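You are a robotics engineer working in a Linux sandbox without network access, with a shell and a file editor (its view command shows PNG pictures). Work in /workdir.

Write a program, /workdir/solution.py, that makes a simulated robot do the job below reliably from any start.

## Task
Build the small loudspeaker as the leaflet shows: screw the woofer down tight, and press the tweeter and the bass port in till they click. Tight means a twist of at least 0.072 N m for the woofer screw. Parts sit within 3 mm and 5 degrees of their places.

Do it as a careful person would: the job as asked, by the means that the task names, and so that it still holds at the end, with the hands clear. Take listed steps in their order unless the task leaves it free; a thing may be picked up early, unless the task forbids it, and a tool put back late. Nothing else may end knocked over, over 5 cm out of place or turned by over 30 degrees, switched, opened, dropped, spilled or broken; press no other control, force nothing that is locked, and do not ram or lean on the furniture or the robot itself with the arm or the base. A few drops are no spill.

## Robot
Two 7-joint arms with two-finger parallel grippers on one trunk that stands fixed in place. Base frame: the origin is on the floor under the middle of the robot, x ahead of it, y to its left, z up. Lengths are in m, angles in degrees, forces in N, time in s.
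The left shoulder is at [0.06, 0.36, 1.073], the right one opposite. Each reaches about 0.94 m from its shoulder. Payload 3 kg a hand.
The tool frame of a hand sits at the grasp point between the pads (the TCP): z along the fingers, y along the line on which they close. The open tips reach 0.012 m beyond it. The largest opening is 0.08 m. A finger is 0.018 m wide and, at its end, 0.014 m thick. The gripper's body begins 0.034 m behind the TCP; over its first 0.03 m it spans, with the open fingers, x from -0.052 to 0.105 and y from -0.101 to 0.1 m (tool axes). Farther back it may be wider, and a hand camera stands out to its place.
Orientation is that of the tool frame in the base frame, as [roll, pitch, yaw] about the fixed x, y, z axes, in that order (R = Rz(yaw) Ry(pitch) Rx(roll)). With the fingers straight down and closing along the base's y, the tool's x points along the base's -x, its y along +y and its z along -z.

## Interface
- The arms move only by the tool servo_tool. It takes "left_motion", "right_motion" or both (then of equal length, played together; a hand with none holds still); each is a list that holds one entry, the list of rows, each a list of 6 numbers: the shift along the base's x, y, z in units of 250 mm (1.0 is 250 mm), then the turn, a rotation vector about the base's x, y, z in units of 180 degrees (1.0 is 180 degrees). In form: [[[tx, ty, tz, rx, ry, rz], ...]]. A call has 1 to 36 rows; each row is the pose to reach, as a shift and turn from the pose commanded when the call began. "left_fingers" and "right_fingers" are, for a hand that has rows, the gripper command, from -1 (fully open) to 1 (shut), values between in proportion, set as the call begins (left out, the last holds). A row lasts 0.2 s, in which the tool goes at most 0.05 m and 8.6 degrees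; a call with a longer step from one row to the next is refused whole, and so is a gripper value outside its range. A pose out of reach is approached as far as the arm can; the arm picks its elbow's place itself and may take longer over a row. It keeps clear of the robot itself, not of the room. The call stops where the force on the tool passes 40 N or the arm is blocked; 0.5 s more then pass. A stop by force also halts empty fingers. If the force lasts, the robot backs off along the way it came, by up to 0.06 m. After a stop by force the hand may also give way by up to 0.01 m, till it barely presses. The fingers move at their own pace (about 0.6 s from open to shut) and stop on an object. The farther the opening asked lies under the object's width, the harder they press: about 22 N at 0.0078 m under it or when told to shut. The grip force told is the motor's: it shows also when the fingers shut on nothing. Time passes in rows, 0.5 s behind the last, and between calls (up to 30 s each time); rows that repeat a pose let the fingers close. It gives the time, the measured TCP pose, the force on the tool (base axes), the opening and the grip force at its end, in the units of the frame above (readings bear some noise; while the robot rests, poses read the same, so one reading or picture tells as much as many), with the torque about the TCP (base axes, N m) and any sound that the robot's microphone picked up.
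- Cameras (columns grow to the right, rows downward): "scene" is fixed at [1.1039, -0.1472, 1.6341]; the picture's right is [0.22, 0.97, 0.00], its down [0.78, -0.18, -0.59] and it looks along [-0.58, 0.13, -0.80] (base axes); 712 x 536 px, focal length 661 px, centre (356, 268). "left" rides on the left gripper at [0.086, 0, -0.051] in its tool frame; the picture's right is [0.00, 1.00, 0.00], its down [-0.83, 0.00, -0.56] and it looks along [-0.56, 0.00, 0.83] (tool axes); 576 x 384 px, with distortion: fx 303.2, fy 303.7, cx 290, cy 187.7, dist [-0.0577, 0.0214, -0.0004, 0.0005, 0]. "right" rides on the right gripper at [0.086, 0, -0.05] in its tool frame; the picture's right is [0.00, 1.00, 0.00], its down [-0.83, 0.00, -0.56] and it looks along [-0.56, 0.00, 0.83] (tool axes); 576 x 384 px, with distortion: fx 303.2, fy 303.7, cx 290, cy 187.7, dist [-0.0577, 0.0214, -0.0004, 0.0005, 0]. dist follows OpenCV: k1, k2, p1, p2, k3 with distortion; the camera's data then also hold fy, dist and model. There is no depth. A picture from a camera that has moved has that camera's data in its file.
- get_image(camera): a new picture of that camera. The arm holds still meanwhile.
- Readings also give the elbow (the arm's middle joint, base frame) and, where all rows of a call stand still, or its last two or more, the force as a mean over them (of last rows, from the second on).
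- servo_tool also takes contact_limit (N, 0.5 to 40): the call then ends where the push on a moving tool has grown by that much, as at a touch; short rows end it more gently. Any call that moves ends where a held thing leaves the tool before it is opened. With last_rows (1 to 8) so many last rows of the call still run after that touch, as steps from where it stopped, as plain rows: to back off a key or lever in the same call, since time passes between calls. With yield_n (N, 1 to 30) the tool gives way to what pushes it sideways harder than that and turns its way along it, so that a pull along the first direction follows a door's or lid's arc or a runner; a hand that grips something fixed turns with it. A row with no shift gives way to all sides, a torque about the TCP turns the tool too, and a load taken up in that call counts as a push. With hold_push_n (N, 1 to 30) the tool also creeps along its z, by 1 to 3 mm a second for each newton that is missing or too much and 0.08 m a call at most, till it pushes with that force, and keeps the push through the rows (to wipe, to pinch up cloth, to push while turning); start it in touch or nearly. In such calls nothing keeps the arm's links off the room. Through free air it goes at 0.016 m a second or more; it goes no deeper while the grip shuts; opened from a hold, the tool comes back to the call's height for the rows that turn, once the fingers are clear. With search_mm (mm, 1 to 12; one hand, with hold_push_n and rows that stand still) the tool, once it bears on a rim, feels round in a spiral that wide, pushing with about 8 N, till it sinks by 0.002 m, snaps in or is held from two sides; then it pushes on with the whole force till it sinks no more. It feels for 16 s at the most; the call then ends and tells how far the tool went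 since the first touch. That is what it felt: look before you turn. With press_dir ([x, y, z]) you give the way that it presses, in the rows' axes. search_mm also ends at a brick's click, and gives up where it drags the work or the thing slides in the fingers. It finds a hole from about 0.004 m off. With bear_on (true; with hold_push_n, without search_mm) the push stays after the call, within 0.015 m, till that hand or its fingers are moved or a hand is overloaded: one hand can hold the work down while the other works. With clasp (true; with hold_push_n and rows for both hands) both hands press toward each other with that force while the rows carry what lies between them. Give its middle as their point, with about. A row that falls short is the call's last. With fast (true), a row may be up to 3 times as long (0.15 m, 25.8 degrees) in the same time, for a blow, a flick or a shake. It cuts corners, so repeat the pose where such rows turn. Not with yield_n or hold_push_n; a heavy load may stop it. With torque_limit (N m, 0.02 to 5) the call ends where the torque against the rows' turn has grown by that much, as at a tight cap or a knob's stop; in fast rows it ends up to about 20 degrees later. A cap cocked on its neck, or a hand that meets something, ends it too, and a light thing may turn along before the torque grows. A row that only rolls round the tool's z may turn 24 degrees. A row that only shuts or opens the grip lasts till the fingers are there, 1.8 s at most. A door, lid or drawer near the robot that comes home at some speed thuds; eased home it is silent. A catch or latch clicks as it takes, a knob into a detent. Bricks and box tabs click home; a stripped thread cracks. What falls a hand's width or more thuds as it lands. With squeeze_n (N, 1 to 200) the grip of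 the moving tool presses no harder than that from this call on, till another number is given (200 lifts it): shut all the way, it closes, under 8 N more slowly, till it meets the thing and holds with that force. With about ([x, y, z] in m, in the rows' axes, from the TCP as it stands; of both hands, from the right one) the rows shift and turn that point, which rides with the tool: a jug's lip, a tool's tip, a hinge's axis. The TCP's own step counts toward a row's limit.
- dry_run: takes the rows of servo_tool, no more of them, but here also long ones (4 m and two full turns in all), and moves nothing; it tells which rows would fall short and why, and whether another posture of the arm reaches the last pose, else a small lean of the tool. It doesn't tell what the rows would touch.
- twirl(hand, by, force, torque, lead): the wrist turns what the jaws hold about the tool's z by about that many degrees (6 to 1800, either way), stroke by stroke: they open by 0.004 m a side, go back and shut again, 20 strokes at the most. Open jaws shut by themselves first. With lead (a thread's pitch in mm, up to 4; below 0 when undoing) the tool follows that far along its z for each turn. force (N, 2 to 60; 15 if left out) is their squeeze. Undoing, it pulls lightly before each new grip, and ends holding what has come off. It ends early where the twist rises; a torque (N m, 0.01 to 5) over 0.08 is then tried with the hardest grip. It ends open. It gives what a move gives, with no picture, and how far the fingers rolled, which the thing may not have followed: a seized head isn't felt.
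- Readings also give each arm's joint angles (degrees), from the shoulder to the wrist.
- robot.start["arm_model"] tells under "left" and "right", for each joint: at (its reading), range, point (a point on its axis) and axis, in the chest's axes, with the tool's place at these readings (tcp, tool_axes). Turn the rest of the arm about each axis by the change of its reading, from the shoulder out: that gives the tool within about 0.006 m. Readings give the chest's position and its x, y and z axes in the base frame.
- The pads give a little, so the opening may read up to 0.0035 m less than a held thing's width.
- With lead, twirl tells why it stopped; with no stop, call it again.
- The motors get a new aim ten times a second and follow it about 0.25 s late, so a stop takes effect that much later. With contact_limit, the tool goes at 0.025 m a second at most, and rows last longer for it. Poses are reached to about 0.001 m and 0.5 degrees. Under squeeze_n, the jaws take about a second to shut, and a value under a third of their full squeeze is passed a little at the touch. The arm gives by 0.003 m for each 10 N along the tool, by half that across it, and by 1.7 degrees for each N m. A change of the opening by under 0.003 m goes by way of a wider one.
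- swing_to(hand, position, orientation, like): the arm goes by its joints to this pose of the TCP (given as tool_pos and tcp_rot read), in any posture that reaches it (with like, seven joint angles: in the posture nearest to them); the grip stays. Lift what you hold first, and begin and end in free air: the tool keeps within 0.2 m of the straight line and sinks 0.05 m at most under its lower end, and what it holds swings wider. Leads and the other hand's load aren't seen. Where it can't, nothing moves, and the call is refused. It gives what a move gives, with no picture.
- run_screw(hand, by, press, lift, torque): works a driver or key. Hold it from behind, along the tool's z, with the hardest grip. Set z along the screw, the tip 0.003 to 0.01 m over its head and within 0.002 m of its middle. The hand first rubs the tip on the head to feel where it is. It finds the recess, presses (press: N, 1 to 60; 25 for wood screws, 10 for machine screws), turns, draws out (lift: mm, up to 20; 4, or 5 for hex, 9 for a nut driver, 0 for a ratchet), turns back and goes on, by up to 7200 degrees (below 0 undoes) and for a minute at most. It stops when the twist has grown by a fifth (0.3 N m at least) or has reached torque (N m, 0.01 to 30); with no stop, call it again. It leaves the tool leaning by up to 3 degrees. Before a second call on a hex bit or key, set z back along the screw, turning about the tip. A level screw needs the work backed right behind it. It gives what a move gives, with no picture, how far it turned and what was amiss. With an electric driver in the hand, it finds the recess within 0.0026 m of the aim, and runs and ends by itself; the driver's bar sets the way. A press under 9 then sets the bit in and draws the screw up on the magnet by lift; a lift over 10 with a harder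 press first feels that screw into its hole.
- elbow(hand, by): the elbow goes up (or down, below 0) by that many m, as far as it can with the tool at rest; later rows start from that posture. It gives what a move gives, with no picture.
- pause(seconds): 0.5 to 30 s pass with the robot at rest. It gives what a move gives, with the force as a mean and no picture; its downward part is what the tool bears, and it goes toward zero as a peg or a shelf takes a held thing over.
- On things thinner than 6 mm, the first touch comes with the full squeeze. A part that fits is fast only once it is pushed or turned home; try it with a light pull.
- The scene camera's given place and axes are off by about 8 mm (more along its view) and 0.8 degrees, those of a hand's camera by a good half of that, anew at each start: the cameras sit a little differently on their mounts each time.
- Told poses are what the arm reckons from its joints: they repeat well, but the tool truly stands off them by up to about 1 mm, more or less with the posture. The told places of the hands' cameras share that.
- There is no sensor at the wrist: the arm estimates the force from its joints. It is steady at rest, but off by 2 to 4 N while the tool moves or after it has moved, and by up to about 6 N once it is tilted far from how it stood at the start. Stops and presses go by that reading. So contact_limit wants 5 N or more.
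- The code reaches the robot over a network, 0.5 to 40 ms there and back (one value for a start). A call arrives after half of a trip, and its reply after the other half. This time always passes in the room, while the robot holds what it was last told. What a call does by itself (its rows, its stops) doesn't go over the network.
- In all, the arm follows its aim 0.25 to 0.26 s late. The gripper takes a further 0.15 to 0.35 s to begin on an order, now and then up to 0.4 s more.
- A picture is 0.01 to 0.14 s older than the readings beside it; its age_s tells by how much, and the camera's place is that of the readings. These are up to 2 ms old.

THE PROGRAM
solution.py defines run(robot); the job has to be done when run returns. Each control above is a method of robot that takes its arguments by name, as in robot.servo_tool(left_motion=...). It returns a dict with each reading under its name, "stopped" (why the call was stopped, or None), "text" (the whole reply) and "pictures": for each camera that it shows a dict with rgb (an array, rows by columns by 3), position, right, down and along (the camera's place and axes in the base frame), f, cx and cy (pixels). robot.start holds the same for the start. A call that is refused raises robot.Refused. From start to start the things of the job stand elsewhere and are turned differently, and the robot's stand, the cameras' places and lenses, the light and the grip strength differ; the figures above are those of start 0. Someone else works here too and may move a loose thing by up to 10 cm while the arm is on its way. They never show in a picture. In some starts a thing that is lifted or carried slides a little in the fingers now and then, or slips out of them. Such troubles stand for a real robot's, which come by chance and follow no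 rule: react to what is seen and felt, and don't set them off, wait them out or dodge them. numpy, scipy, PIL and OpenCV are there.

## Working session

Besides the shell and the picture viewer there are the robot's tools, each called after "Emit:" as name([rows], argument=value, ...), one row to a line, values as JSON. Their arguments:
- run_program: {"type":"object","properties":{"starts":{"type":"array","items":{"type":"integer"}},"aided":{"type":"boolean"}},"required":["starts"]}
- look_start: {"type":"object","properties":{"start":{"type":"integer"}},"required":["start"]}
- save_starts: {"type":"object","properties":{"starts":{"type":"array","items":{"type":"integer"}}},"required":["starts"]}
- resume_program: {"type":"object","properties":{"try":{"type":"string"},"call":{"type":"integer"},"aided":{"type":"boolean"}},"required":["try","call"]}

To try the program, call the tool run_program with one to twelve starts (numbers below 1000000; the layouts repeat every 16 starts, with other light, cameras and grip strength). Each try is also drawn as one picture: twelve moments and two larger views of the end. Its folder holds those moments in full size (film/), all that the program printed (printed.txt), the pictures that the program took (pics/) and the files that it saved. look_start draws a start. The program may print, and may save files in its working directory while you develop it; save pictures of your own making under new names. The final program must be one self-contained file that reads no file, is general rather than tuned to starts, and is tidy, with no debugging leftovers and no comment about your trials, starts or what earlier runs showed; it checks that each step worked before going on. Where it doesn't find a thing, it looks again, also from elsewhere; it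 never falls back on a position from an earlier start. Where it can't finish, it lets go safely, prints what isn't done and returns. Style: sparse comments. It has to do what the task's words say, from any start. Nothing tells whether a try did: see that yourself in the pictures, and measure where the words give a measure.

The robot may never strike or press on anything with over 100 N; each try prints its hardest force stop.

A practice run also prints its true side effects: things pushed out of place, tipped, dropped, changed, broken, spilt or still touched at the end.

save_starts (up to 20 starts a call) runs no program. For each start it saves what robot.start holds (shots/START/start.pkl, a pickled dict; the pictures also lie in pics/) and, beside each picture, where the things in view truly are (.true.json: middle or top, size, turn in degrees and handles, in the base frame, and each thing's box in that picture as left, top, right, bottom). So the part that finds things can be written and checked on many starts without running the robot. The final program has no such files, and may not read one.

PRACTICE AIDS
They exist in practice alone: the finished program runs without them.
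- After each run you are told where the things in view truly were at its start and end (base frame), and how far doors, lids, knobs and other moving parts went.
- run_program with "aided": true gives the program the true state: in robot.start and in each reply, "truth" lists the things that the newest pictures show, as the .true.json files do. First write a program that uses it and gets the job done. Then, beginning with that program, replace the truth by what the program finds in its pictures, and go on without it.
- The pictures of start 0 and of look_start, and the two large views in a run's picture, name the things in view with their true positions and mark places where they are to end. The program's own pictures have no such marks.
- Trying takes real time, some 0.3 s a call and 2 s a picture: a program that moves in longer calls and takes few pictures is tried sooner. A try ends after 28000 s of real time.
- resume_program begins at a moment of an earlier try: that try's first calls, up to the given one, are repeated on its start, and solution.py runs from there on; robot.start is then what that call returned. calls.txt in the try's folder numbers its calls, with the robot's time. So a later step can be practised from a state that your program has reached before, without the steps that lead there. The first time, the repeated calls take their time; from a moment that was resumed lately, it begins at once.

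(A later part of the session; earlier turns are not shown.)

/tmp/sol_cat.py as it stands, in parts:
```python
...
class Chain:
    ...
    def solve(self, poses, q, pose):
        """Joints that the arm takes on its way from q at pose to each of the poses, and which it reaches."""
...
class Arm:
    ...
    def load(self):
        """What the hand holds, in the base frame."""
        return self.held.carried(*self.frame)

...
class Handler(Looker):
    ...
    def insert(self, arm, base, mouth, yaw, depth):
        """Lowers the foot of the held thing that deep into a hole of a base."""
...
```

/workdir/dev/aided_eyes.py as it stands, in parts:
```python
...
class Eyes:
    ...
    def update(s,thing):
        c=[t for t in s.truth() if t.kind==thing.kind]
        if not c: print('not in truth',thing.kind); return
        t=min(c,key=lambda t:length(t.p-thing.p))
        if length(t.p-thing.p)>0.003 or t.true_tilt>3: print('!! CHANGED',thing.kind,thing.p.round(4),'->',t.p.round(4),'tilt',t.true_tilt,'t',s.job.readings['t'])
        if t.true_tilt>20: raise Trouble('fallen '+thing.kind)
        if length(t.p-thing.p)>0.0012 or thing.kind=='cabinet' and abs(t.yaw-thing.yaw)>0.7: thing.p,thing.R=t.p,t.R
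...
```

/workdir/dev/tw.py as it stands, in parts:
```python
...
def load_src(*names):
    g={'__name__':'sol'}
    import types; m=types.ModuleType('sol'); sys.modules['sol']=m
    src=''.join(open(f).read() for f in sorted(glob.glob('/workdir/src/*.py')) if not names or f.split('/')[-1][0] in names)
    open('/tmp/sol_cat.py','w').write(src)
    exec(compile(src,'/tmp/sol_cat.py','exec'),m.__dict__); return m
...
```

```bash
cd /workdir && cat src/d1_looks.py src/d2_fitting.py; cat dev/harness.py
```

```text
# ---------------------------------------------------------------- what things look like

# Brightness and warmth (red less blue); metal may show as anything.
PAINTS = {'grey': (0.55, 0.05), 'black': (0.1, 0.0), 'hole': (0.1, 0.0), 'beige': (1.0, 0.15), 'yellow': (0.55, 0.75),
          'wood': (0.66, 0.44), 'walnut': (0.32, 0.25), 'red': (0.3, 0.5), 'metal': (0.6, 0.0), 'finger': (0.0, 0.0)}
COLOURS = np.array(list(PAINTS.values()))
GREY, METAL, FINGER = (list(PAINTS).index(name) for name in ('grey', 'metal', 'finger'))


def lathe(paint, *profile, at=(0, 0)):
    """The bands of a turned shape, from (radius, height) pairs in mm."""
    return [(paint, (*at, r0, z0, r1, z1 + 0.01 * (z0 == z1))) for (r0, z0), (r1, z1) in zip(profile, profile[1:])]


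def bores(wall, floor, across, low, high, places):
    """Holes through a brick; one without a floor is open below."""
    return [face for at in places for face in lathe(wall, (across / 2, high), (across / 2, low), at=at)
            + (lathe(floor, (across / 2, low), (0, low), at=at) if floor else [])]


def brick(paint, *size, at=(0, 0)):
    return [(paint, box(*size, at))]


class Look:
    """A thing's painted faces and the edges that they may show."""

    def __init__(self, spacing, *groups):
        faces = sorted(sum(groups, []), key=lambda face: isinstance(face[1], Solid))
        self.paints = np.array([list(PAINTS).index(paint) for paint, _ in faces])
        self.bands = np.array([shape for _, shape in faces if not isinstance(shape, Solid)]).reshape(-1, 6) * MM
        bricks = [shape for _, shape in faces if isinstance(shape, Solid)]
        self.middles = np.array([shape.middle for shape in bricks]).reshape(-1, 3)
        self.halves = np.array([shape.half for shape in bricks]).reshape(-1, 3)
        self.holes = self.bands[(self.bands[:, 2] == self.bands[:, 4]) & (self.bands[:, 3] > self.bands[:, 5]), :3]
        self.spacing = spacing * MM
        edges = []
        for x, y, r, z in np.unique(np.vstack([self.bands[:, :4], self.bands[:, [0, 1, 4, 5]]]), axis=0):
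            if r:
                angles = np.linspace(0, 2 * np.pi, max(12, int(2 * np.pi * r / self.spacing)), endpoint=False)
                c, s = np.cos(angles), np.sin(angles)
                edges.append(np.c_[x + r * c, y + r * s, z + 0 * c, -s, c, 0 * c])
        for middle, half in zip(self.middles, self.halves):
            edges += [self.line(middle + a * half, middle + b * half)
                      for a, b in itertools.combinations(CORNERS, 2) if a @ b == 1]
        edges = np.vstack(edges)
        self.edges = edges[np.sort(np.unique(edges[:, :3].round(4), axis=0, return_index=True)[1])]
        low, high = self.edges[:, :3].min(0), self.edges[:, :3].max(0)
        self.centre, self.radius = (low + high) / 2, length(high - low) / 2

    def line(self, a, b):
        count = int(length(b - a) / self.spacing) + 1
        points = a + np.outer(np.arange(count) + 0.5, b - a) / count
        return np.c_[points, np.tile((b - a) / length(b - a), (count, 1))]

    def contours(self, eye):
        """Points and directions of the edges, with the limbs of the round faces as seen from eye."""
        edges = [self.edges]
        for x, y, r0, z0, r1, z1 in self.bands[np.abs(self.bands[:, 5] - self.bands[:, 3]) > 1.5 * MM]:
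            share = (r0 + (r1 - r0) * (eye[2] - z0) / (z1 - z0)) / np.hypot(eye[0] - x, eye[1] - y)
            for side in (-1, 1) if abs(share) < 1 else ():
                angle = np.arctan2(eye[1] - y, eye[0] - x) + side * np.arccos(share)
                edges.append(self.line(*(np.array([x + r * np.cos(angle), y + r * np.sin(angle), z])
                                         for r, z in ((r0, z0), (r1, z1)))))
        return np.hsplit(np.vstack(edges), 2)

    def cast(self, eye, rays):
        """How far along each ray the first face lies, and which one it is."""
        x, y, r0, z0, r1, z1 = self.bands.T
        dx, dy, dz = rays.T[..., None]
        slope = (r1 - r0) / (z1 - z0)
        r = r0 + slope * (eye[2] - z0)
        a = dx ** 2 + dy ** 2 - (slope * dz) ** 2
        b = (eye[0] - x) * dx + (eye[1] - y) * dy - r * slope * dz
        with np.errstate(all='ignore'):
            root = np.sqrt(b * b - a * ((eye[0] - x) ** 2 + (eye[1] - y) ** 2 - r * r))
            both = np.array([root - b, -root - b]) / a
            z = eye[2] + both * dz
            bands = np.where((both > 0) & ((z - z0) * (z - z1) <= 0), both, np.inf).min(0)
            middle, half = (self.middles - eye) / rays[:, None], np.abs(self.halves / rays[:, None])
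            enter, leave = (middle - half).max(2), (middle + half).min(2)
        solid = (enter < leave) & (enter > 0)
        for x, y, r in self.holes:
            solid &= np.hypot(eye[0] + enter * dx - x, eye[1] + enter * dy - y) > r
        depths = np.c_[bands, np.where(solid, enter, np.inf)]
        return depths.min(1), depths.argmin(1)


SQUARE = grid((-1, 1), (-1, 1))
LOOKS = {
    'cabinet': Look(3, brick('walnut', 110, 200, 0, 88), brick('grey', 110, 200, 88, 99.99),
                    brick('beige', 110, 200, 99.99, 100), bores('grey', 'hole', 52.2, 88, 100, [(0, 0)]),
                    bores('grey', 'hole', 30.3, 88, 100, [(0, 67.5)]), bores('grey', 'hole', 26.3, 88, 100, [(0, -67.5)]),
                    bores('hole', 'hole', 5, 88, 100, SQUARE * 31)),
    'woofer': Look(2.5, lathe('grey', (0, 0), (22, 0), (22, 16)), lathe('black', (22, 16), (25, 34)),
                   brick('black', 74, 74, 34, 37), bores('black', None, 6, 34, 37, SQUARE * 31),
                   lathe('black', (29, 37), (29, 45), (26.5, 46.5), (22.5, 44)), lathe('yellow', (22.5, 44), (8, 37.8)),
                   lathe('black', (8, 37.8), (6.5, 40.2), (3.5, 42), (0, 42.7))),
    'tweeter': Look(2, lathe('grey', (0, 0), (14.8, 0), (14.8, 15.2)),
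                    lathe('black', (14.8, 15.2), (21, 15.2), (21, 25), (19.7, 25.7), (10, 19.4)),
                    lathe('grey', (10, 19.4), (7.8, 22.5), (4, 24.5), (0, 25.3))),
    'port': Look(2, lathe('black', (0, 0), (12.6, 0), (12.6, 60.2), (17.9, 60.2), (17.9, 65), (0, 65))),
    'screw': Look(0.8, lathe('metal', (0, 0), (2.4, 0), (2.4, 16), (4.25, 16), (4.25, 19.1), (3.6, 20), (2.6, 20), (0, 18))),
    'driver': Look(2.5, lathe('metal', (0, 0), (2.9, 5), (2.9, 92.5)), lathe('black', (2.9, 92.5), (14, 92.5), (14, 115.5)),
                   brick('yellow', 41.6, 31, 115.5, 217.5), brick('yellow', 31, 41.6, 115.5, 217.5),
                   *[lathe('yellow', (0, 116), (5.3, 116), (5.3, 217), (0, 217), at=at) for at in SQUARE * 15.5],
                   brick('black', 41.62, 26.4, 125.4, 190.3), brick('red', 7.5, 18, 99.3, 107.3, at=(0, -22))),
    'stand': Look(3, brick('wood', 105, 70, 0, 70), bores('hole', 'hole', 10, 60, 70, [(0, 0)])),
    'block': Look(3, brick('wood', 144, 36, 0, 24), bores('hole', 'hole', 4.7, 14, 24, grid((-54, -18, 18, 54), (0,)))),
    'hand driver': Look(3, lathe('yellow', (0, 0), (9, 1), (14, 8), (16, 18)),
                        lathe('black', (16, 18), (16, 45), (11, 78)), lathe('yellow', (11, 78), (12, 98), (3, 103)),
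                        lathe('metal', (2.5, 103), (2.5, 195), (0, 204))),
    'rack': Look(4, brick('wood', 116, 208, 0, 27)),
    'leaflet': Look(6, brick('beige', 426, 308, 0, 2, at=(0, 158))),
    'finger': Look(9, brick('finger', 20, 16, -10, 13, at=(0, 7.5)), brick('finger', 23, 26, -45, -6, at=(0, 18))),
}


def centre(thing):
    return thing.world(LOOKS[thing.kind].centre)


# ---------------------------------------------------------------- fitting models to pictures

REACH = np.arange(-12, 13)
SURE, LIKELY = 0.45, 0.28


class View:
    """A picture of a hand's camera; mount is the shared estimate of how that camera sits off its told place."""

    def __init__(self, picture, mount, fingers):
        self.mount, self.fingers = mount, fingers
        self.told = np.array(picture['position'], float)
        self.told_axes = Rotation.from_matrix(np.array([picture[key] for key in ('right', 'down', 'along')]).T)
        self.focal = np.array([picture['f'], picture.get('fy', picture['f'])])
        self.middle = np.array([picture['cx'], picture['cy']])
        self.lens = picture.get('dist', np.zeros(5))
        self.rgb = cv2.GaussianBlur(picture['rgb'].astype(np.float32), (0, 0), 0.7)
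        self.grey = self.rgb.mean(2)
        self.size = np.array(self.grey.shape[::-1])
        self.level = cv2.GaussianBlur(self.grey, (0, 0), 4) + 10
        self.slopes = np.dstack([cv2.Scharr(channel, -1, *way) / 32 for way in ((1, 0), (0, 1))
                                 for channel in (self.grey, self.rgb[..., 0] - self.rgb[..., 2])])
        speck = cv2.cornerMinEigenVal(np.log(self.grey + 10), 5)
        warmth = (self.rgb[..., 0] - self.rgb[..., 2]) / (self.grey + 20)
        self.tones = np.dstack([np.log(self.grey + 10), warmth, np.sqrt(speck.clip(0))])
        self.settle()

    def settle(self):
        self.eye = self.told + self.told_axes.apply(self.mount[:3])
        self.axes = (self.told_axes * Rotation.from_rotvec(self.mount[3:])).as_matrix()

    def pixels(self, points):
        x, y, z = np.moveaxis((points - self.eye) @ self.axes, -1, 0)
        x, y = x / z.clip(MM), y / z.clip(MM)
        r = np.minimum(x * x + y * y, 4)
        k1, k2, p1, p2, k3 = self.lens
        scale = 1 + r * (k1 + r * (k2 + r * k3)) + 2 * p1 * y + 2 * p2 * x
        return np.stack([x * scale + p2 * r, y * scale + p1 * r], -1) * self.focal + self.middle

    def shows(self, pixels, margin=3):
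        return ((pixels > margin) & (pixels < self.size - 1 - margin)).all(-1)

    def mask(self, things):
        """Nil where the things or the fingers show, one elsewhere."""
        mask = np.ones(self.grey.shape, np.float32)
        for thing in things + self.fingers:
            for solid in SOLIDS[thing.kind]:
                points = thing.world(solid.surface())
                points = points[((points - self.eye) @ self.axes)[:, 2] > 0.25 * length(points - self.eye)]
                if len(points):
                    cv2.fillConvexPoly(mask, cv2.convexHull(np.int32(self.pixels(points).round())), 0)
        return cv2.erode(mask, np.ones((7, 7)))

    def cast(self, things, rays):
        """Depth, paint and a number for the face that each ray meets first."""
        depths, paints, faces = np.full(len(rays), np.inf), np.full(len(rays), GREY), np.full(len(rays), -1)
        for number, thing in enumerate(things + self.fingers):
            look = LOOKS[thing.kind]
            to = centre(thing) - self.eye
            near = np.flatnonzero(to @ to - (rays @ to) ** 2 < look.radius ** 2)
            if len(near):
                depth, face = look.cast((self.eye - thing.p) @ thing.R, rays[near] @ thing.R)
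                first = depth < depths[near]
                near, face = near[first], face[first]
                depths[near], paints[near], faces[near] = depth[first], look.paints[face], face + 100 * number
        return depths, paints, faces


def sample(image, pixels):
    return cv2.remap(image, pixels.astype(np.float32), None, cv2.INTER_LINEAR)


class Edges:
    """The edges that a thing should show in a view, among other things."""

    def __init__(self, view, thing, others, every=1):
        points, ways = LOOKS[thing.kind].contours((view.eye - thing.p) @ thing.R)
        points, ways = thing.world(points[::every]), ways[::every] @ thing.R.T
        keep = view.shows(view.pixels(points))
        points, ways = points[keep], ways[keep]
        far = length(points - view.eye)
        rays = (points - view.eye) / far[:, None]
        aside = np.cross(ways, rays)
        aside /= length(aside)[:, None]
        depths, paints, faces = (part.reshape(2, -1) for part in view.cast(
            [thing, *others], np.vstack([rays - 4e-4 * aside, rays + 4e-4 * aside])))
        metal = (paints == METAL).any(0)
        contrast = (COLOURS[paints[1]] - COLOURS[paints[0]]) * [1, 1.5]
        keep = (np.where(metal, faces[0] != faces[1], length(contrast) > 0.2) & (paints != FINGER).all(0)
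                & (np.abs(depths.min(0) - far) < 4 * MM))
        self.view, self.points, self.metal = view, points[keep], metal[keep]
        self.contrast = contrast[keep] / length(contrast[keep])[:, None].clip(1e-9)
        self.at = view.pixels(self.points)
        self.rates = (view.pixels(self.points[:, None] + 1e-5 * np.eye(3)) - self.at[:, None]) / 1e-5
        across = np.einsum('nk,nkj->nj', ways[keep], self.rates)[:, ::-1] * [1, -1]
        sign = np.sign(np.einsum('nk,nkj,nj->n', aside[keep], self.rates, across))
        self.across = across * (sign / length(across))[:, None]

    def __len__(self):
        return len(self.points)

    def answers(self, pixels):
        """How clearly the picture shows each edge at some pixels (edges, pixels, 2)."""
        slopes = sample(self.view.slopes, pixels) / sample(self.view.level, self.at[:, None]).clip(10)[..., None]
        u, v = self.across.T[..., None, None].astype(np.float32)
        across, along = slopes[..., :2] * u + slopes[..., 2:] * v, slopes[..., :2] * v - slopes[..., 2:] * u
        contrast = np.where(self.metal[:, None], [1, 0], self.contrast)[:, None]
        across, along = (across * contrast).sum(2), (along * contrast).sum(2)
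        return np.where(self.metal[:, None], np.abs(across), across) - 0.7 * np.abs(along)

    def peaks(self):
        """Where (px) and how clearly the picture has edges like these nearby."""
        answers = self.answers(self.at[:, None] + REACH[:, None] * self.across[:, None])
        before, at, after = answers[:, :-2], answers[:, 1:-1], answers[:, 2:]
        peak = (at > before) & (at >= after)
        return REACH[1:-1] + peak * 0.5 * (after - before) / (2 * at - before - after).clip(1e-9), peak * clearness(at)

    def pulls(self, p, R):
        """Pixels that the edges move for a shift along and a turn about the axes of a frame, and for a swelling."""
        pull = np.einsum('nkj,nj->nk', self.rates, self.across)
        return np.c_[pull @ R, np.cross(self.points - p, pull) @ R, ((self.points - p) * pull).sum(1)]


def clearness(answers):
    square = answers.clip(0) ** 2
    return square / (square + 0.04 ** 2)


def settle(pulls, offsets, strengths, spread, start, widths):
    """The change that best lays edges on their peaks, given its expected spread round start; and each edge's match."""
    change = np.zeros(len(spread))
    scaled = pulls * spread
    for width in widths:
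        shares = strengths * np.exp(-0.5 * ((offsets - (pulls @ change)[:, None]) / width) ** 2)
        shares /= shares.sum(1, keepdims=True) + 0.1
        weights = 0.2 / max(width, 1) ** 2
        change = start + spread * np.linalg.solve(
            scaled.T @ (scaled * shares.sum(1)[:, None]) * weights + np.eye(len(spread)),
            scaled.T @ (shares * (offsets - (pulls @ start)[:, None])).sum(1) * weights)
    return change, (strengths * np.exp(-0.5 * (offsets - (pulls @ change)[:, None]) ** 2)).max(1)


def nudged(thing, change, p, R):
    spin = Rotation.from_rotvec(R @ change[3:]).as_matrix()
    return Thing(thing.kind, p + R @ change[:3] + spin @ (thing.p - p), spin @ thing.R)


def spread_of(*mm_and_degrees):
    return np.array(mm_and_degrees) * np.repeat([MM, np.pi / 180], 3)


def refine(thing, views, others, spread, frame=None, width=3):
    """The pose near a thing's that fits the views best, and the share of its edges that show there.

    Its size is left a little free, since the model's own errors would else be taken for distance."""
    look = LOOKS[thing.kind]
    p, R = frame or (centre(thing), np.eye(3))
    total = np.zeros(6)
    for widths in (np.geomspace(width, 1.2, 8), np.geomspace(1.5, 0.8, 4)):
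        edges = [each for each in (Edges(view, nudged(thing, total, p, R), others) for view in views) if len(each)]
        if not edges:
            return 0.0, thing
        offsets, strengths = np.concatenate([each.peaks() for each in edges], 1)
        change, match = settle(np.vstack([each.pulls(p + R @ total[:3], R) for each in edges]), offsets, strengths,
                               np.r_[spread, 0.4 * MM / look.radius], np.r_[-total, 0], widths)
        total += change[:6]
    return match.sum() / (len(match) + 10), nudged(thing, total, p, R)


def slide(thing, views, others, changes, frame=None, every=1):
    """The best of some small changes of a thing's pose, and the share of its edges that show there."""
    p, R = frame or (thing.p, np.eye(3))
    total, count = np.zeros(len(changes)), 10
    for view in views:
        edges = Edges(view, thing, others, every)
        if len(edges):
            moves = np.concatenate([np.tile(R.T, (len(edges), 1, 1)), np.cross(R.T, (edges.points - p)[:, None])], 1)
            total += clearness(edges.answers(edges.at[:, None] + changes @ (moves @ edges.rates))).sum(0)
            count += len(edges)
    return total.max() / count, nudged(thing, changes[total.argmax()], p, R)


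def changes_of(x=(0,), y=(0,), z=(0,), roll=(0,), pitch=(0,), yaw=(0,)):
    return spread_of(1, 1, 1, 1, 1, 1) * grid(x, y, z, roll, pitch, yaw)


def span(reach, step=1.0):
    return np.arange(-round(reach / step), round(reach / step) + 1) * step


def best(fits, margin=0.0):
    """The best of some (share, thing) pairs; the first has a lead."""
    fits = list(fits)
    return fits[np.argmax([share + margin * (i == 0) for i, (share, _) in enumerate(fits)])]


def track(thing, views, others, spread, changes, frame=None):
    """Fits a thing where it is expected, or after one of the changes if that is clearly better."""
    starts = thing, slide(thing, views, others, changes, frame, 1 + len(LOOKS[thing.kind].edges) // 300)[1]
    return best([refine(start, views, others, spread, frame) for start in starts], 0.06)


def fit_mount(mount, cabinet, views, others, reach):
    """Fits a camera's mount to its views of the cabinet, which may be off by reach (mm)."""
    spread = np.r_[spread_of(20, 20, 0, 0, 0, 5), spread_of(4, 4, 8, 0.5, 0.5, 0.5)]
    start = np.r_[np.zeros(6), -mount]
    shifts = changes_of(span(reach, reach / 4), span(reach, reach / 4), span(reach, reach / 2))
    rows, misses = [np.eye(12)], [np.zeros(12)]
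    for view in views:
        view.settle()
        seen = slide(cabinet, [view], others, shifts, every=3)[1]
        share, seen = refine(seen, [view], others, spread_of(5, 5, 5, 0.5, 0.5, 2))
        if share > SURE:
            edges = Edges(view, seen, others)
            miss = ((edges.at - view.pixels(cabinet.world((edges.points - seen.p) @ seen.R))) * edges.across).sum(1)
            pulls = np.c_[edges.pulls(cabinet.p, np.eye(3))[:, :6], -edges.pulls(view.eye, view.axes)[:, :6]]
            rows.append(0.15 * pulls * spread)
            misses.append(0.15 * (miss - pulls @ start))
    mount += (start + spread * np.linalg.lstsq(np.vstack(rows), np.concatenate(misses), rcond=None)[0])[6:]
    for view in views:
        view.settle()


import pickle, sys, traceback, copy
np.set_printoptions(precision=1, suppress=True, linewidth=200)
KIND={'loudspeaker cabinet':'cabinet','woofer':'woofer','tweeter':'tweeter','bass port':'port','woofer screw':'screw','yellow screwdriver block':'stand','woofer screw block':'block','electric cross screwdriver':'driver'}
MID={'cabinet':.05,'woofer':.023,'tweeter':.0125,'port':.0325,'screw':.01,'stand':.035,'block':.012,'driver':.153}
class Recorder:
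    def __init__(s,robot): s._r=robot; s.start=robot.start; s.Refused=robot.Refused; s.n=0; s.k=0; s.job=None; s.truth=[]
    def __getattr__(s,name):
        f=getattr(s._r,name)
        def call(**kw):
            o=f(**kw); s.k+=1; s.truth=o.get('truth') or s.truth
            fr=sys._getframe(1); names=[]
            while fr and fr.f_code.co_name not in('run','advance'): names.append(fr.f_code.co_name); fr=fr.f_back
            tag='<'.join(n for n in names if n not in('servo','view','build','<lambda>','wrapped','attempt','go','view_among'))
            extra=[x[:150] for x in o['text'].split('\n') if x.startswith(('heard','stopped','row','left hand','right hand')) or 'short' in x]
            extra=['touch' if 'as much as was asked' in x else x for x in extra]
            side=kw.get('hand') or ('left' if 'left_motion' in kw else 'right')
            if name=='get_image':
                s.n+=1; j=s.job
                pickle.dump({'pic':o['pictures'][kw['camera']],'side':kw['camera'],'tag':tag,'call':s.k,'last':{k:v for k,v in {**j.readings,**o}.items() if k not in('pictures','arm_model')},'state':state(j)},open('p%03d.pkl'%s.n,'wb'))
                LOG.write('%d pic %d %s %s\n'%(s.k,s.n,kw['camera'],tag))
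            else: LOG.write('%d t%s %s %s %s %s w%s F%s q%s %s\n'%(s.k,o['t'],side[0],tag,o[side+'_tool_pos'],o[side+'_tcp_rot'],o[side+'_grip_width'],o[side+'_wrist_force'],[round(x) for x in o[side+'_joint angles']],extra or ''))
            if set(extra)-{'touch','heard: snap'}: print('  call',s.k,tag[:30],[x[:90] for x in extra])
            LOG.flush()
            return o
        return call
def flat(t): return t and (t.kind,t.p.copy(),t.R.copy())
def state(j):
    b=j.bench; ix=lambda S:sorted(SEATS.index(x) for x in S)
    return dict(things=[flat(t) for t in b.things],filled=ix(b.filled),fast=ix(b.fast),tried=ix(j.tried),corners=b.corners,floor=b.floor,held=[flat(a.held) for a in j.arms],pinch=[a.pinch for a in j.arms],
        mounts=[a.mount.copy() for a in j.arms],homes={k:flat(t) for k,t in j.homes.items()},flags={k:getattr(j,k) for k in('calibrated','failures','mapped','checked','checks')})
def restore(j,d):
    b=j.bench; T=lambda t:t and Thing(*t); b.things=[T(t) for t in d['things']]; b.corners,b.floor=d['corners'],d['floor']
    b.filled,b.fast,j.tried=({SEATS[i] for i in d[k]} for k in('filled','fast','tried')); j.homes={k:T(t) for k,t in d['homes'].items()}
    for a,h,p,m in zip(j.arms,d['held'],d['pinch'],d['mounts']): a.held,a.pinch=T(h),p; a.mount[:]=m
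    for k,v in d['flags'].items(): setattr(j,k,v)
def err(t):
    c=[x for x in REC.truth if KIND.get(x['name'])==t.kind]
    if not c: return '%s at %s tilt %.0f'%(t.kind,t.p*1000,t.tilt)
    m=t.world([0,0,MID[t.kind]]); x=min(c,key=lambda x:length(np.array(x['centre'])-m)); per={'woofer':90,'driver':180}.get(t.kind,180)
    return '%s err %s yaw %.1f tilt %.1f/%s'%(t.kind,(m-x['centre'])*1000,(t.yaw-x['yaw']+per/2)%per-per/2,t.tilt,x.get('tilt',0))
def note(*a): LOG.write('   # '+' '.join(map(str,a))+'\n'); LOG.flush()
def spy(owner,name,after):
    f=getattr(owner,name) if owner else globals()[name]
    def wrapped(*a,**k):
        try: r=f(*a,**k)
        except Exception as e: note(name,'raised',repr(e),'last share %.2f'%SH[0]); raise
        after(r,*a); return r
    if owner: setattr(owner,name,wrapped)
    else: globals()[name]=wrapped
SH=[0]
def keep(r,*a): SH[0]=r[0]
def setup(robot):
    global LOG,REC
    LOG=open('log.txt','w'); REC=Recorder(robot); job=REC.job=Job(REC)
    spy(None,'refine',keep); spy(None,'track',keep)
    spy(Bench,'locate',lambda r,b,v,t,*h:note('locate %.2f'%SH[0],err(t)))
    spy(Arm,'see_gripped',lambda r,a,*x:note('gripped %.2f'%SH[0],err(a.load),'hand',a.pose[3:]))
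    spy(Arm,'see_held',lambda r,a,*x:note('held %.2f'%SH[0],err(a.load)))
    spy(Bench,'in_seat',lambda r,b,s,v:note('in_seat %.2f'%r[0],err(r[1]),'off',(r[1].p-b.rider(s).p)*1000,'%.1f'%r[1].within(b.rider(s).p,b.rider(s).R).yaw))
    spy(Bench,'map_parts',lambda r,b,*a:note('map',[(t.kind,(t.p[:2]*1000).round().tolist()) for t in b.things],'doubts',[(round(s,2),t.kind,(t.p*1000).round().tolist(),round(t.tilt)) for s,t in b.doubts]))
    spy(Bench,'search_part',lambda r,b,k,v,*a:note('search',k,len(v),[(round(s,2),(t.p*1000).round().tolist(),round(t.tilt)) for s,t in r[:6]]))
    spy(Handler,'way_to_place',lambda r,*a:note('place',r))
    spy(Job,'run_down',lambda r,j,a,h:note('run_down',r,'sunk %.1f'%((h[2]-a.load.p[2])*1000)))
    def attempt(self,action,*a):
        try: action(*a); return True
        except (Trouble,robot.Refused,ValueError,IndexError) as e:
            print('Setback:',repr(e),'call',REC.k,'pic',REC.n,[f.name for f in traceback.extract_tb(e.__traceback__) if f.name not in('wrapped','<lambda>')][2:]); note('SETBACK',repr(e),traceback.format_exc() if not isinstance(e,Trouble) else '')
            if globals().get('STOP_AFTER') is not None and self.failures>=STOP_AFTER: self.failures=99
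            return False
    Job.attempt=attempt
    return job
def run(robot):
    job=setup(robot); job.build(); print('calls',REC.k,'t',job.readings['t'])
```

```bash
cd /workdir && grep -n "short\|limit\|SETBACK" runs/039_start2/log.txt | head -8 | cut -c1-330; n=$(grep -n "short\|limit" runs/039_start2/log.txt | head -1 | cut -d: -f1); sed -n "$((n-14)),$((n+3))p" runs/039_start2/log.txt | cut -c1-300; echo; n=$(grep -n "short\|limit" runs/039_start9/log.txt | head -1 | cut -d: -f1); sed -n "$((n-14)),$((n+3))p" runs/039_start9/log.txt | cut -c1-300
```

```text
69:61 t135.4 l move<park<travel<close_views<look_round [0.301, 0.2038, 0.9649] [179.8, -24.7, 20.4] w0.08 F[0.7, 2.7, -1.6] q[156, 34, -118, 151, -164, -33, 44] ['left hand out of reach, approached as far as the arm can: row 5 (row 5: joint 5, 6 at its end (1 is at the shoulder); short by 0.012 m and 0.0 degrees']
70:   # SETBACK Trouble('the left arm fell short') 
71:62 t136.9 l move<park<travel<view_about<survey<look_round [0.3013, 0.2039, 0.9665] [179.6, -25.2, 20.5] w0.08 F[1.4, -0.1, -2.0] q[156, 34, -119, 151, -164, -33, 44] ['left hand out of reach, approached as far as the arm can: row 1 (row 1: joint 5, 6 at its end (1 is at the shoulder); short by 0.038 m and 0.0 degrees']
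72:   # SETBACK Trouble('the left arm fell short') 
73:63 t138.5 l move<park<travel<view_about<survey<look_round [0.3014, 0.2043, 0.9681] [179.6, -25.1, 20.0] w0.08 F[2.2, 1.9, -3.0] q[157, 34, -120, 151, -164, -33, 44] ['left hand out of reach, approached as far as the arm can: row 1 (row 1: joint 5, 6 at its end (1 is at the shoulder); short by 0.038 m and 0.0 degrees']
74:   # SETBACK Trouble('the left arm fell short') 
75:64 t140.0 l move<park [0.3013, 0.2045, 0.9692] [179.6, -25.2, 20.0] w0.08 F[2.5, 2.4, -3.2] q[157, 34, -120, 151, -164, -33, 44] ['left hand out of reach, approached as far as the arm can: row 1 (row 1: joint 5, 6 at its end (1 is at the shoulder); short by 0.037 m and 0.0 degrees']
76:   # SETBACK Trouble('the left arm fell short') 
49 t104.3 r move<travel<close_views<look_round [0.6693, -0.0057, 0.8573] [-179.8, -14.9, 180.0] w0.08 F[-0.2, 1.1, -0.6] q[27, 50, 2, 71, 6, 72, 26] 
50 t110.1 r move<travel<close_views<look_round [0.6469, -0.0056, 0.8603] [-180.0, 2.8, -18.6] w0.08 F[0.9, -0.2, 1.1] q[8, 43, 28, 92, -21, 52, -119] 
51 t111.6 r move<travel<close_views<look_round [0.6444, -0.0055, 0.825] [179.8, 4.9, -0.1] w0.08 F[-0.3, 0.2, 0.0] q[6, 49, 30, 89, -25, 54, -136] 
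52 pic 21 right close_views<look_round
   # search screw 2 [(np.float64(0.11), [643.0, 8.0, 730.0], 0), (np.float64(0.1), [657.0, -6.0, 732.0], 83), (np.float64(0.08), [614.0, -14.0, 732.0], 83)]
53 t113.3 r move<park<travel<close_views<look_round [0.6443, -0.006, 0.8387] [179.8, 5.0, -0.2] w0.08 F[0.2, 0.8, 0.0] q[6, 47, 30, 90, -24, 55, -136] 
54 t119.0 r move<park<travel<close_views<look_round [0.4972, -0.3408, 1.163] [-179.9, 0.8, -161.5] w0.08 F[0.7, 0.1, -0.2] q[-19, -24, 18, 129, 8, 74, -23] 
55 t120.1 r move<park<travel<close_views<look_round [0.4792, -0.3807, 1.1995] [180.0, -0.1, -179.6] w0.08 F[-0.3, 0.6, -1.1] q[-23, -27, 16, 126, 7, 80, -10] 
56 t121.5 r straighten<park<travel<close_views<look_round [0.4794, -0.3809, 1.1992] [180.0, -0.2, -179.5] w0.08 F[-0.3, 0.2, 0.4] q[-1, -25, -1, 126, -1, 80, -3] 
57 t124.9 l move<travel<close_views<look_round [0.3567, 0.1965, 0.7976] [-179.9, -15.2, 139.7] w0.08 F[0.6, 0.3, 1.5] q[15, 10, 13, 156, -10, 30, -2] 
58 pic 22 left close_views<look_round
59 t129.6 l move<travel<close_views<look_round [0.3006, 0.2037, 0.7927] [179.9, -24.8, 20.1] w0.08 F[2.4, 0.9, -2.7] q[21, 5, 10, 166, -109, 21, -22] 
60 pic 23 left close_views<look_round
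   # search screw 2 [(np.float64(0.16), [313.0, 220.0, 730.0], 0), (np.float64(0.13), [333.0, 210.0, 730.0], 0), (np.float64(0.24), [315.0, 209.0, 729.0], 100), (np.float64(0.22), [331.0, 204.0, 732.0], 83)]
61 t135.4 l move<park<travel<close_views<look_round [0.301, 0.2038, 0.9649] [179.8, -24.7, 20.4] w0.08 F[0.7, 2.7, -1.6] q[156, 34, -118, 151, -164, -33, 44] ['left hand out of reach, approached as far as the arm can: row 5 (row 5: joint 5, 6 at its end (1 is at the shoulder); short by 0.012 m and 0
   # SETBACK Trouble('the left arm fell short') 
62 t136.9 l move<park<travel<view_about<survey<look_round [0.3013, 0.2039, 0.9665] [179.6, -25.2, 20.5] w0.08 F[1.4, -0.1, -2.0] q[156, 34, -119, 151, -164, -33, 44] ['left hand out of reach, approached as far as the arm can: row 1 (row 1: joint 5, 6 at its end (1 is at the shoulder); short by 0.038
   # SETBACK Trouble('the left arm fell short') 

   # search screw 9 [(np.float64(0.32), [840.0, 25.0, 730.0], 0), (np.float64(0.23), [338.0, 224.0, 730.0], 0), (np.float64(0.19), [338.0, 183.0, 730.0], 0), (np.float64(0.18), [640.0, -8.0, 730.0], 0), (np.float64(0.28), [317.0, 183.0, 732.0], 83), (np.float64(0.28), [426.0, 77.0, 834.0], 99)]
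   # map [('cabinet', [489.0, -2.0]), ('leaflet', [589.0, 262.0]), ('stand', [707.0, 92.0]), ('driver', [707.0, 90.0]), ('block', [715.0, -27.0]), ('rack', [937.0, -12.0]), ('hand driver', [650.0, -107.0]), ('wall', [0.0, 514.0]), ('port', [411.0, -126.0]), ('tweeter', [533.0, 171.0])] doubts [(np.f
169 t321.0 l move<travel<close_views<look_round [0.8314, 0.033, 0.8504] [-179.9, -15.0, -40.0] w0.0312 F[-1.0, -0.8, -1.2] q[6, 70, 33, 50, -32, 52, -188] 
170 pic 44 left close_views<look_round
171 t321.8 l move<travel<close_views<look_round [0.8314, 0.0317, 0.8498] [-179.9, -15.0, -40.0] w0.0312 F[-1.1, -1.1, -0.3] q[6, 70, 33, 50, -32, 52, -188] 
172 pic 45 left close_views<look_round
   # search screw 2 [(np.float64(0.32), [842.0, 32.0, 730.0], 0)]
173 t324.7 l move<travel<close_views<look_round [0.8313, 0.0325, 0.9925] [-180.0, -15.0, -40.0] w0.0312 F[-0.5, -0.9, -0.8] q[7, 61, 35, 46, -28, 65, -189] 
174 t330.6 l move<travel<close_views<look_round [0.3525, 0.1982, 0.9924] [179.9, -15.0, 120.0] w0.0312 F[0.0, -1.1, -0.4] q[6, -27, 27, 154, 4, 63, -34] 
175 t332.3 l move<travel<close_views<look_round [0.3533, 0.1984, 0.7985] [179.9, -15.2, 119.8] w0.0312 F[-1.4, -0.6, -0.4] q[-1, 10, 28, 157, -27, 30, -8] 
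176 pic 46 left close_views<look_round
177 t336.9 l move<travel<close_views<look_round [0.3017, 0.2239, 0.7921] [179.8, -24.9, 0.4] w0.0312 F[-0.1, -0.8, -1.2] q[1, 6, 23, 166, -138, 18, -19] 
178 pic 47 left close_views<look_round
   # search screw 2 [(np.float64(0.15), [319.0, 215.0, 730.0], 0), (np.float64(0.19), [331.0, 204.0, 750.0], 180), (np.float64(0.13), [330.0, 237.0, 732.0], 83), (np.float64(0.11), [332.0, 240.0, 750.0], 180)]
179 t341.7 l move<park<travel<close_views<look_round [0.3019, 0.2244, 0.9999] [179.8, -24.8, 0.6] w0.0312 F[-2.0, 0.6, -1.0] q[-8, -35, 36, 155, -163, -33, 15] ['left hand out of reach, approached as far as the arm can: row 6 (row 6: joint 5, 6 at its end (1 is at the shoulder); short by 0.014 m and
   # SETBACK Trouble('the left arm fell short') 
180 t343.1 l move<park<travel<view_about<survey<look_round [0.3018, 0.2244, 1.0007] [179.9, -24.8, 0.6] w0.0312 F[-2.3, -1.1, 0.0] q[-8, -35, 36, 155, -164, -33, 16] ['left hand out of reach, approached as far as the arm can: row 1 (row 1: joint 5, 6 at its end (1 is at the shoulder); short by 0.033
   # SETBACK Trouble('the left arm fell short') 
```

```bash
cd /workdir && python - <<'E'
import pickle
s=pickle.load(open('shots/0/start.pkl','rb'))
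for side in ('left','right'):
    m=s['arm_model'][side]
    for k in ('at','range','point','axis'): print(side,k,m[k])
E
cat dev/fake.py | head -80
```

```text
left at [7.61, -12.06, 5.93, 132.88, 1.46, 59.07, 12.64]
left range [[-164.0, 164.0], [-99.0, 99.0], [-164.0, 164.0], [6.0, 174.0], [-164.0, 164.0], [-33.0, 179.0], [-209.0, 119.0]]
left point [[0.06, 0.36, 0.0], [0.06, 0.36, 0.0], [-0.0055, 0.3687, 0.309], [0.073, 0.3497, 0.3262], [0.4354, 0.2661, 0.1999], [0.4354, 0.2661, 0.1999], [0.5213, 0.2467, 0.093]]
left axis [[0.0, 0.0, -1.0], [0.1324, 0.9912, 0.0], [0.2071, -0.0277, -0.9779], [0.2319, 0.9725, 0.0216], [-0.8374, 0.1883, 0.5131], [0.2192, 0.9757, -0.0003], [-0.001, 0.0006, 1.0]]
right at [15.0, -15.46, 7.92, 133.27, 2.39, 62.05, 21.56]
right range [[-164.0, 164.0], [-99.0, 99.0], [-164.0, 164.0], [6.0, 174.0], [-164.0, 164.0], [-33.0, 179.0], [-209.0, 119.0]]
right point [[0.06, -0.36, 0.0], [0.06, -0.36, 0.0], [-0.0214, -0.3818, 0.3046], [0.0518, -0.3504, 0.3263], [0.402, -0.2086, 0.2193], [0.402, -0.2086, 0.2193], [0.4839, -0.1763, 0.1123]]
right axis [[0.0, 0.0, 1.0], [-0.2588, 0.9659, 0.0], [-0.2575, -0.069, 0.9638], [-0.3847, 0.9223, -0.0367], [0.8219, 0.3241, -0.4684], [-0.3668, 0.9303, 0.0001], [0.0003, 0.0002, -1.0]]

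# kinematic stand-in for the robot: checks planning only
import sys,traceback; sys.path.insert(0,'/workdir/dev')
from tw import *
S=load_src(); Rot=S.Rotation
class V:
    def __init__(s,m): s.mount=m
S.Arm.view=lambda s,masked=False:V(s.mount)
S.Arm.see_gripped=S.Arm.see_held=S.Bench.locate=S.Bench.align=S.fit_mount=lambda *a:None
S.Bench.find_cabinet=lambda s,v:[t for t in W if t.kind=='cabinet'][0]
def map_large(s,v,h):
    if len(s.things)<2:
        s.things=[t for t in W if t.kind!='table']; s.corners=np.array([[.338,-.159+SH.get(N%16,0)],[1.06,.45]])
        s.floor=S.cv2.convexHull(np.float32(np.vstack([t.outline()[:,:2] for t in s.others()])))[:,0]
S.Bench.map_large=map_large; S.Bench.map_parts=lambda *a:None
S.Bench.check_seat=lambda s,seat,v:s.filled.add(seat)
S.Bench.in_seat=lambda s,seat,v:(0,s.rider(seat))
S.Job.run_down=lambda *a:True
def world2(n):
    W=world(S,n)
    for t in W:
        if t.kind=='wall': t.p[1]=max(t.p[1],0.51)
        if t.kind=='hand driver': t.p=t.p-t.R[:,0]*0.054+S.UP*.0155; t.R=t.R@S.turn(0,90)
    return W
class Fake:
    class Refused(Exception): pass
    def __init__(s,n):
        s.start=pickle.load(open(f'/workdir/shots/{n}/start.pkl','rb')); s.n=0; s.worst={}; s.q6=99
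    def arm(s,side): return s.job.arms[side=='left']
    def swing_to(s,hand,**k):
        arm=s.arm(hand); q=np.radians([0,-10,0,110,0,80,0]); q,ok=arm.chain.solve(arm.pose[None],q,arm.pose); return {hand+'_joint angles':np.degrees(q[0])}
    def servo_tool(s,**kw):
        s.n+=1; side='left' if 'left_motion' in kw else 'right'; arm=s.arm(side)
        p0=arm.pose; q=arm.joints; last=p0; out={'stopped':None,'text':'snap' if sys._getframe(2).f_code.co_name=='press_home' else ''}
        for row in np.array(kw[side+'_motion'][0]):
            R=Rot.from_rotvec(row[3:]*np.pi).as_matrix()@S.axes(p0); pose=arm.unwound(np.r_[p0[:3]+row[:3]*.25,Rot.from_matrix(R@S.DOWN).as_euler('ZYX',degrees=True)])
            assert np.linalg.norm(pose[:3]-last[:3])<=0.05 and np.degrees(Rot.from_matrix(R@S.axes(last).T).magnitude())<=8.6
            if np.abs(pose-last).max()>1e-6:
                qq,ok=arm.chain.solve(pose[None],q,last); q=qq[0]
                if not ok[0]: s.worst[sys._getframe(3).f_code.co_name]=(side,pose.round(2).tolist())
            last=pose
        out[side+'_tool_pos']=last[:3]; out[side+'_tcp_rot']=Rot.from_matrix(S.axes(last)).as_euler('xyz',degrees=True); out[side+'_joint angles']=np.degrees(q)
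        if side+'_fingers' in kw:
            w=(1-kw[side+'_fingers'])*0.04
            if w==0:
                f=sys._getframe(3); w=f.f_locals['grip'].width/1000; arm.opening>w+.001 and print(side[0]+':'+f.f_locals['thing'].kind[:4],last[3:].round().astype(int).tolist(),end=' ')
            out[side+'_grip_width']=w; out[side+'_grasp_force']=20
        return out
def attempt(self,action,*a):
    try: action(*a); return True
    except S.Trouble as e: print('TROUBLE',e,[f.name for f in traceback.extract_tb(e.__traceback__)][2:]); self.failures+=2; return False
S.Job.attempt=attempt
if __name__=='__main__':
  for N in map(int,sys.argv[1:]) if len(sys.argv)>1 else range(16):
    W=world2(N); r=Fake(N); r.job=S.Job(r); t0=time.time()
    print('==',N,end=' ')
    r.job.build()
    print('   calls',r.n,'time',round(time.time()-t0),r.worst,flush=True)
```

```bash
cd /workdir && cat dev/ed.py; cat > /tmp/q1.py <<'E'
import sys,re,glob,pickle; sys.path.insert(0,'/workdir/dev')
from tw import *
S=load_src()
st=pickle.load(open('/workdir/shots/2/start.pkl','rb'))
class R: start=st
def rows(f):
    for l in open(f):
        m=re.match(r'(\d+) t\S+ ([lr]) (\S+) (\[.*?\]) (\[.*?\]) w\S+ F\[.*?\] q(\[.*?\])',l)
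        if m: yield int(m[1]),m[2],m[3],eval(m[4]),eval(m[5]),eval(m[6])
Q={}
for f in glob.glob('/workdir/runs/03[6-9]*/log.txt'):
    for k,s,tag,p,r,q in rows(f):
        key='view' if 'view' in tag else 'work'
        Q.setdefault(key,[]).append(q)
for k,v in Q.items():
    v=np.array(v); print(k,len(v)); print(np.percentile(v,[0,1,5,50,95,99,100],axis=0).round())
rd=dict(st); arm=S.Arm(R,'left',rd)
L=[x for x in rows('/workdir/runs/039_start2/log.txt') if x[0] in(57,59,61)]
for a,b in zip(L,L[1:]):
    rd.update({'left_tool_pos':b[3],'left_tcp_rot':b[4]}); goal=arm.pose
    rd.update({'left_tool_pos':a[3],'left_tcp_rot':a[4],'left_joint angles':a[5]})
    q,ok=arm.chain.solve(goal[None],arm.joints,arm.pose); print(np.degrees(q).round(),ok,b[5])
E
python /tmp/q1.py
```

```text
def sub(path, old, new):
    path='/workdir/src/'+path; s=open(path).read(); assert s.count(old)==1, (path, s.count(old), old); open(path,'w').write(s.replace(old,new))
def between(path, a, b, new):
    path='/workdir/src/'+path; s=open(path).read(); assert s.count(a)==1,(path,a); i=s.index(a); j=s.index(b,i); open(path,'w').write(s[:i]+new+s[j:])
A,B,D1,D2,D3,D4,E,F='a_geometry.py b_planning.py d1_looks.py d2_fitting.py d3_search.py d4_bench.py e_arm.py f_job.py'.split()
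view 355
[[ -23.  -35. -120.   46. -164.  -33. -194.]
 [ -15.  -27.  -19.   59. -163.  -33. -161.]
 [  -3.  -25.   -5.   81.  -59.   22. -112.]
 [  14.   13.   13.  112.   -4.   70.  -20.]
 [  34.   45.   28.  132.    8.   93.   63.]
 [  47.   55.   36.  155.   10.   96.   78.]
 [ 157.   70.   51.  166.   20.   96.   82.]]
work 1178
[[ -54.  -36. -120.   43. -164.  -33. -194.]
 [ -10.  -26.  -11.   54. -124.   21. -153.]
 [  -1.   -2.   -5.   65.  -59.   24.  -66.]
 [  24.   27.   12.  108.   -6.   51.   13.]
 [  42.   59.   31.  136.   31.  110.  100.]
 [  52.   73.   42.  146.   49.  112.  108.]
 [ 157.   76.   45.  157.   51.  114.  110.]]
[[  22.    5.    9.  166. -109.   21.  -22.]] [ True] [21, 5, 10, 166, -109, 21, -22]
[[ 48. -51.  -9. 170. -41.  46. -90.]] [False] [156, 34, -118, 151, -164, -33, 44]
```

```bash
cd /workdir && cat >> /tmp/q1.py <<'E'
print()
for f in sorted(glob.glob('/workdir/runs/03[6-9]*/log.txt')):
    seen=set()
    for k,s,tag,p,r,q in rows(f):
        if (abs(q[4])>70 or q[5]<22 or q[3]>158) and (tag[:40]) not in seen and q[5]>-30: seen.add(tag[:40]); print(f[14:24],k,s,tag[:40],p,r,q)
E
python /tmp/q1.py | tail -n +19
```

```text
037_start5 20 l move<travel<view_about<survey<look_round [0.7285, 0.117, 1.0463] [179.7, -42.0, 0.3] [7, 18, 12, 110, -55, 18, -114]
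038_start0 101 r move<travel<approach<grasp<take<fetch<fi [0.4768, -0.068, 0.7837] [-179.7, -45.6, -0.6] [24, 26, 14, 136, -124, 37, -26]
038_start0 103 r feel<grasp<take<fetch<fit [0.475, -0.0673, 0.7597] [-179.8, -45.5, -0.5] [25, 30, 14, 134, -126, 39, -24]
038_start0 105 r fingers<grasp<take<fetch<fit [0.476, -0.0681, 0.7534] [-179.7, -45.5, -0.6] [25, 31, 14, 134, -127, 39, -23]
038_start0 107 r move<travel<aim<insert<fit [0.4761, -0.0685, 0.8738] [-179.7, -45.4, -0.6] [23, 11, 14, 141, -112, 30, -39]
038_start2 44 r feel<grasp<take<fetch<fit [0.4082, 0.025, 0.7808] [-179.8, 0.1, 145.0] [50, 27, -2, 132, 3, 21, 81]
038_start2 45 r fingers<grasp<take<fetch<fit [0.4081, 0.0249, 0.7808] [-179.8, 0.1, 145.0] [50, 27, -2, 132, 3, 21, 81]
038_start5 20 l move<travel<view_about<survey<look_round [0.7279, 0.1161, 1.0453] [-179.8, -41.8, 0.0] [7, 18, 12, 110, -55, 19, -114]
038_start5 44 r feel<grasp<take<fetch<fit [0.3992, 0.0141, 0.7865] [-179.9, 0.4, 136.4] [51, 25, -3, 135, 3, 20, 90]
038_start5 46 r fingers<grasp<take<fetch<fit [0.3989, 0.0142, 0.7807] [-179.9, 0.4, 136.0] [51, 26, -3, 135, 3, 20, 90]
038_start5 135 r move<travel<approach<grasp<take<fetch<fi [0.4658, 0.1033, 0.783] [-171.8, 25.1, -159.8] [22, 41, 28, 114, -82, 35, 96]
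038_start9 44 r feel<grasp<take<fetch<fit [0.4041, 0.0299, 0.7808] [-179.8, 0.3, 137.9] [52, 27, -3, 132, 3, 21, 89]
038_start9 45 r fingers<grasp<take<fetch<fit [0.4041, 0.0299, 0.7809] [-179.8, 0.3, 137.9] [52, 27, -3, 132, 3, 21, 89]
038_start9 107 r move<travel<approach<grasp<take<fetch<fi [0.4776, 0.0315, 0.7817] [-179.8, -45.1, -0.4] [25, 34, 22, 125, -111, 43, -38]
038_start9 113 r move<travel<aim<insert<fit [0.4779, 0.0318, 0.9163] [-179.9, -45.0, -0.3] [22, 14, 25, 131, -92, 36, -55]
038_start9 298 r move<travel<set_down<empty_hands [0.4885, -0.0297, 0.8359] [180.0, -40.2, 15.0] [23, 22, 12, 131, -125, 20, -41]
038_start9 300 r feel<set_down<empty_hands [0.4875, -0.0296, 0.7543] [-180.0, -40.0, 15.0] [22, 34, 14, 126, -136, 27, -32]
038_start9 302 r fingers<release<set_down<empty_hands [0.4875, -0.0296, 0.7542] [-180.0, -40.0, 15.0] [22, 34, 14, 126, -136, 27, -32]
038_start9 303 r rise<release<set_down<empty_hands [0.4875, -0.0299, 0.7842] [-180.0, -40.0, 15.0] [22, 29, 14, 128, -132, 24, -35]
038_start9 305 r move<park [0.4871, -0.0306, 0.8438] [-180.0, -40.0, 14.9] [23, 20, 12, 132, -123, 19, -43]
039_start2 59 l move<travel<close_views<look_round [0.3006, 0.2037, 0.7927] [179.9, -24.8, 20.1] [21, 5, 10, 166, -109, 21, -22]
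039_start5 20 l move<travel<view_about<survey<look_round [0.7267, 0.1174, 1.0456] [-179.9, -41.8, 0.1] [7, 18, 12, 110, -56, 19, -114]
039_start5 56 r feel<grasp<take<fetch<fit [0.3992, 0.0144, 0.7805] [179.8, 0.2, -174.0] [27, 27, 18, 134, -23, 21, 58]
039_start5 57 r fingers<grasp<take<fetch<fit [0.3989, 0.0139, 0.7807] [179.7, 0.2, -174.0] [27, 27, 18, 134, -22, 21, 58]
039_start5 109 l move<travel<approach<grasp<take<fetch<fi [0.4659, 0.102, 0.8124] [179.9, -34.9, 20.0] [24, 19, 11, 140, -92, 31, -40]
039_start5 116 l move<travel<aim<insert<fit [0.4654, 0.1007, 0.8725] [-179.7, -35.2, 20.0] [23, 9, 12, 144, -80, 31, -52]
039_start5 287 l move<travel<close_views<check_screws [0.558, 0.0917, 0.8981] [-179.7, 14.9, 180.0] [23, 14, 5, 132, -22, 21, 47]
039_start5 368 l move<travel<close_views<look_round [0.4231, 0.0538, 0.8177] [179.9, -5.0, 20.0] [14, 18, 23, 142, -32, 21, -94]
039_start9 44 r feel<grasp<take<fetch<fit [0.4048, 0.0308, 0.7812] [-179.9, 0.2, 138.5] [52, 27, -3, 132, 3, 21, 88]
039_start9 45 r fingers<grasp<take<fetch<fit [0.4049, 0.0308, 0.7813] [180.0, 0.2, 138.5] [52, 27, -3, 132, 3, 21, 88]
039_start9 79 r move<travel<approach<grasp<take<fetch<fi [0.4775, 0.0312, 0.7837] [-179.7, -39.9, -0.5] [37, 32, 8, 123, -102, 31, -41]
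039_start9 85 r move<travel<aim<insert<fit [0.4766, 0.0321, 0.9048] [-179.7, -39.9, -0.5] [35, 15, 11, 131, -84, 30, -61]
039_start9 177 l move<travel<close_views<look_round [0.3017, 0.2239, 0.7921] [179.8, -24.9, 0.4] [1, 6, 23, 166, -138, 18, -19]
```

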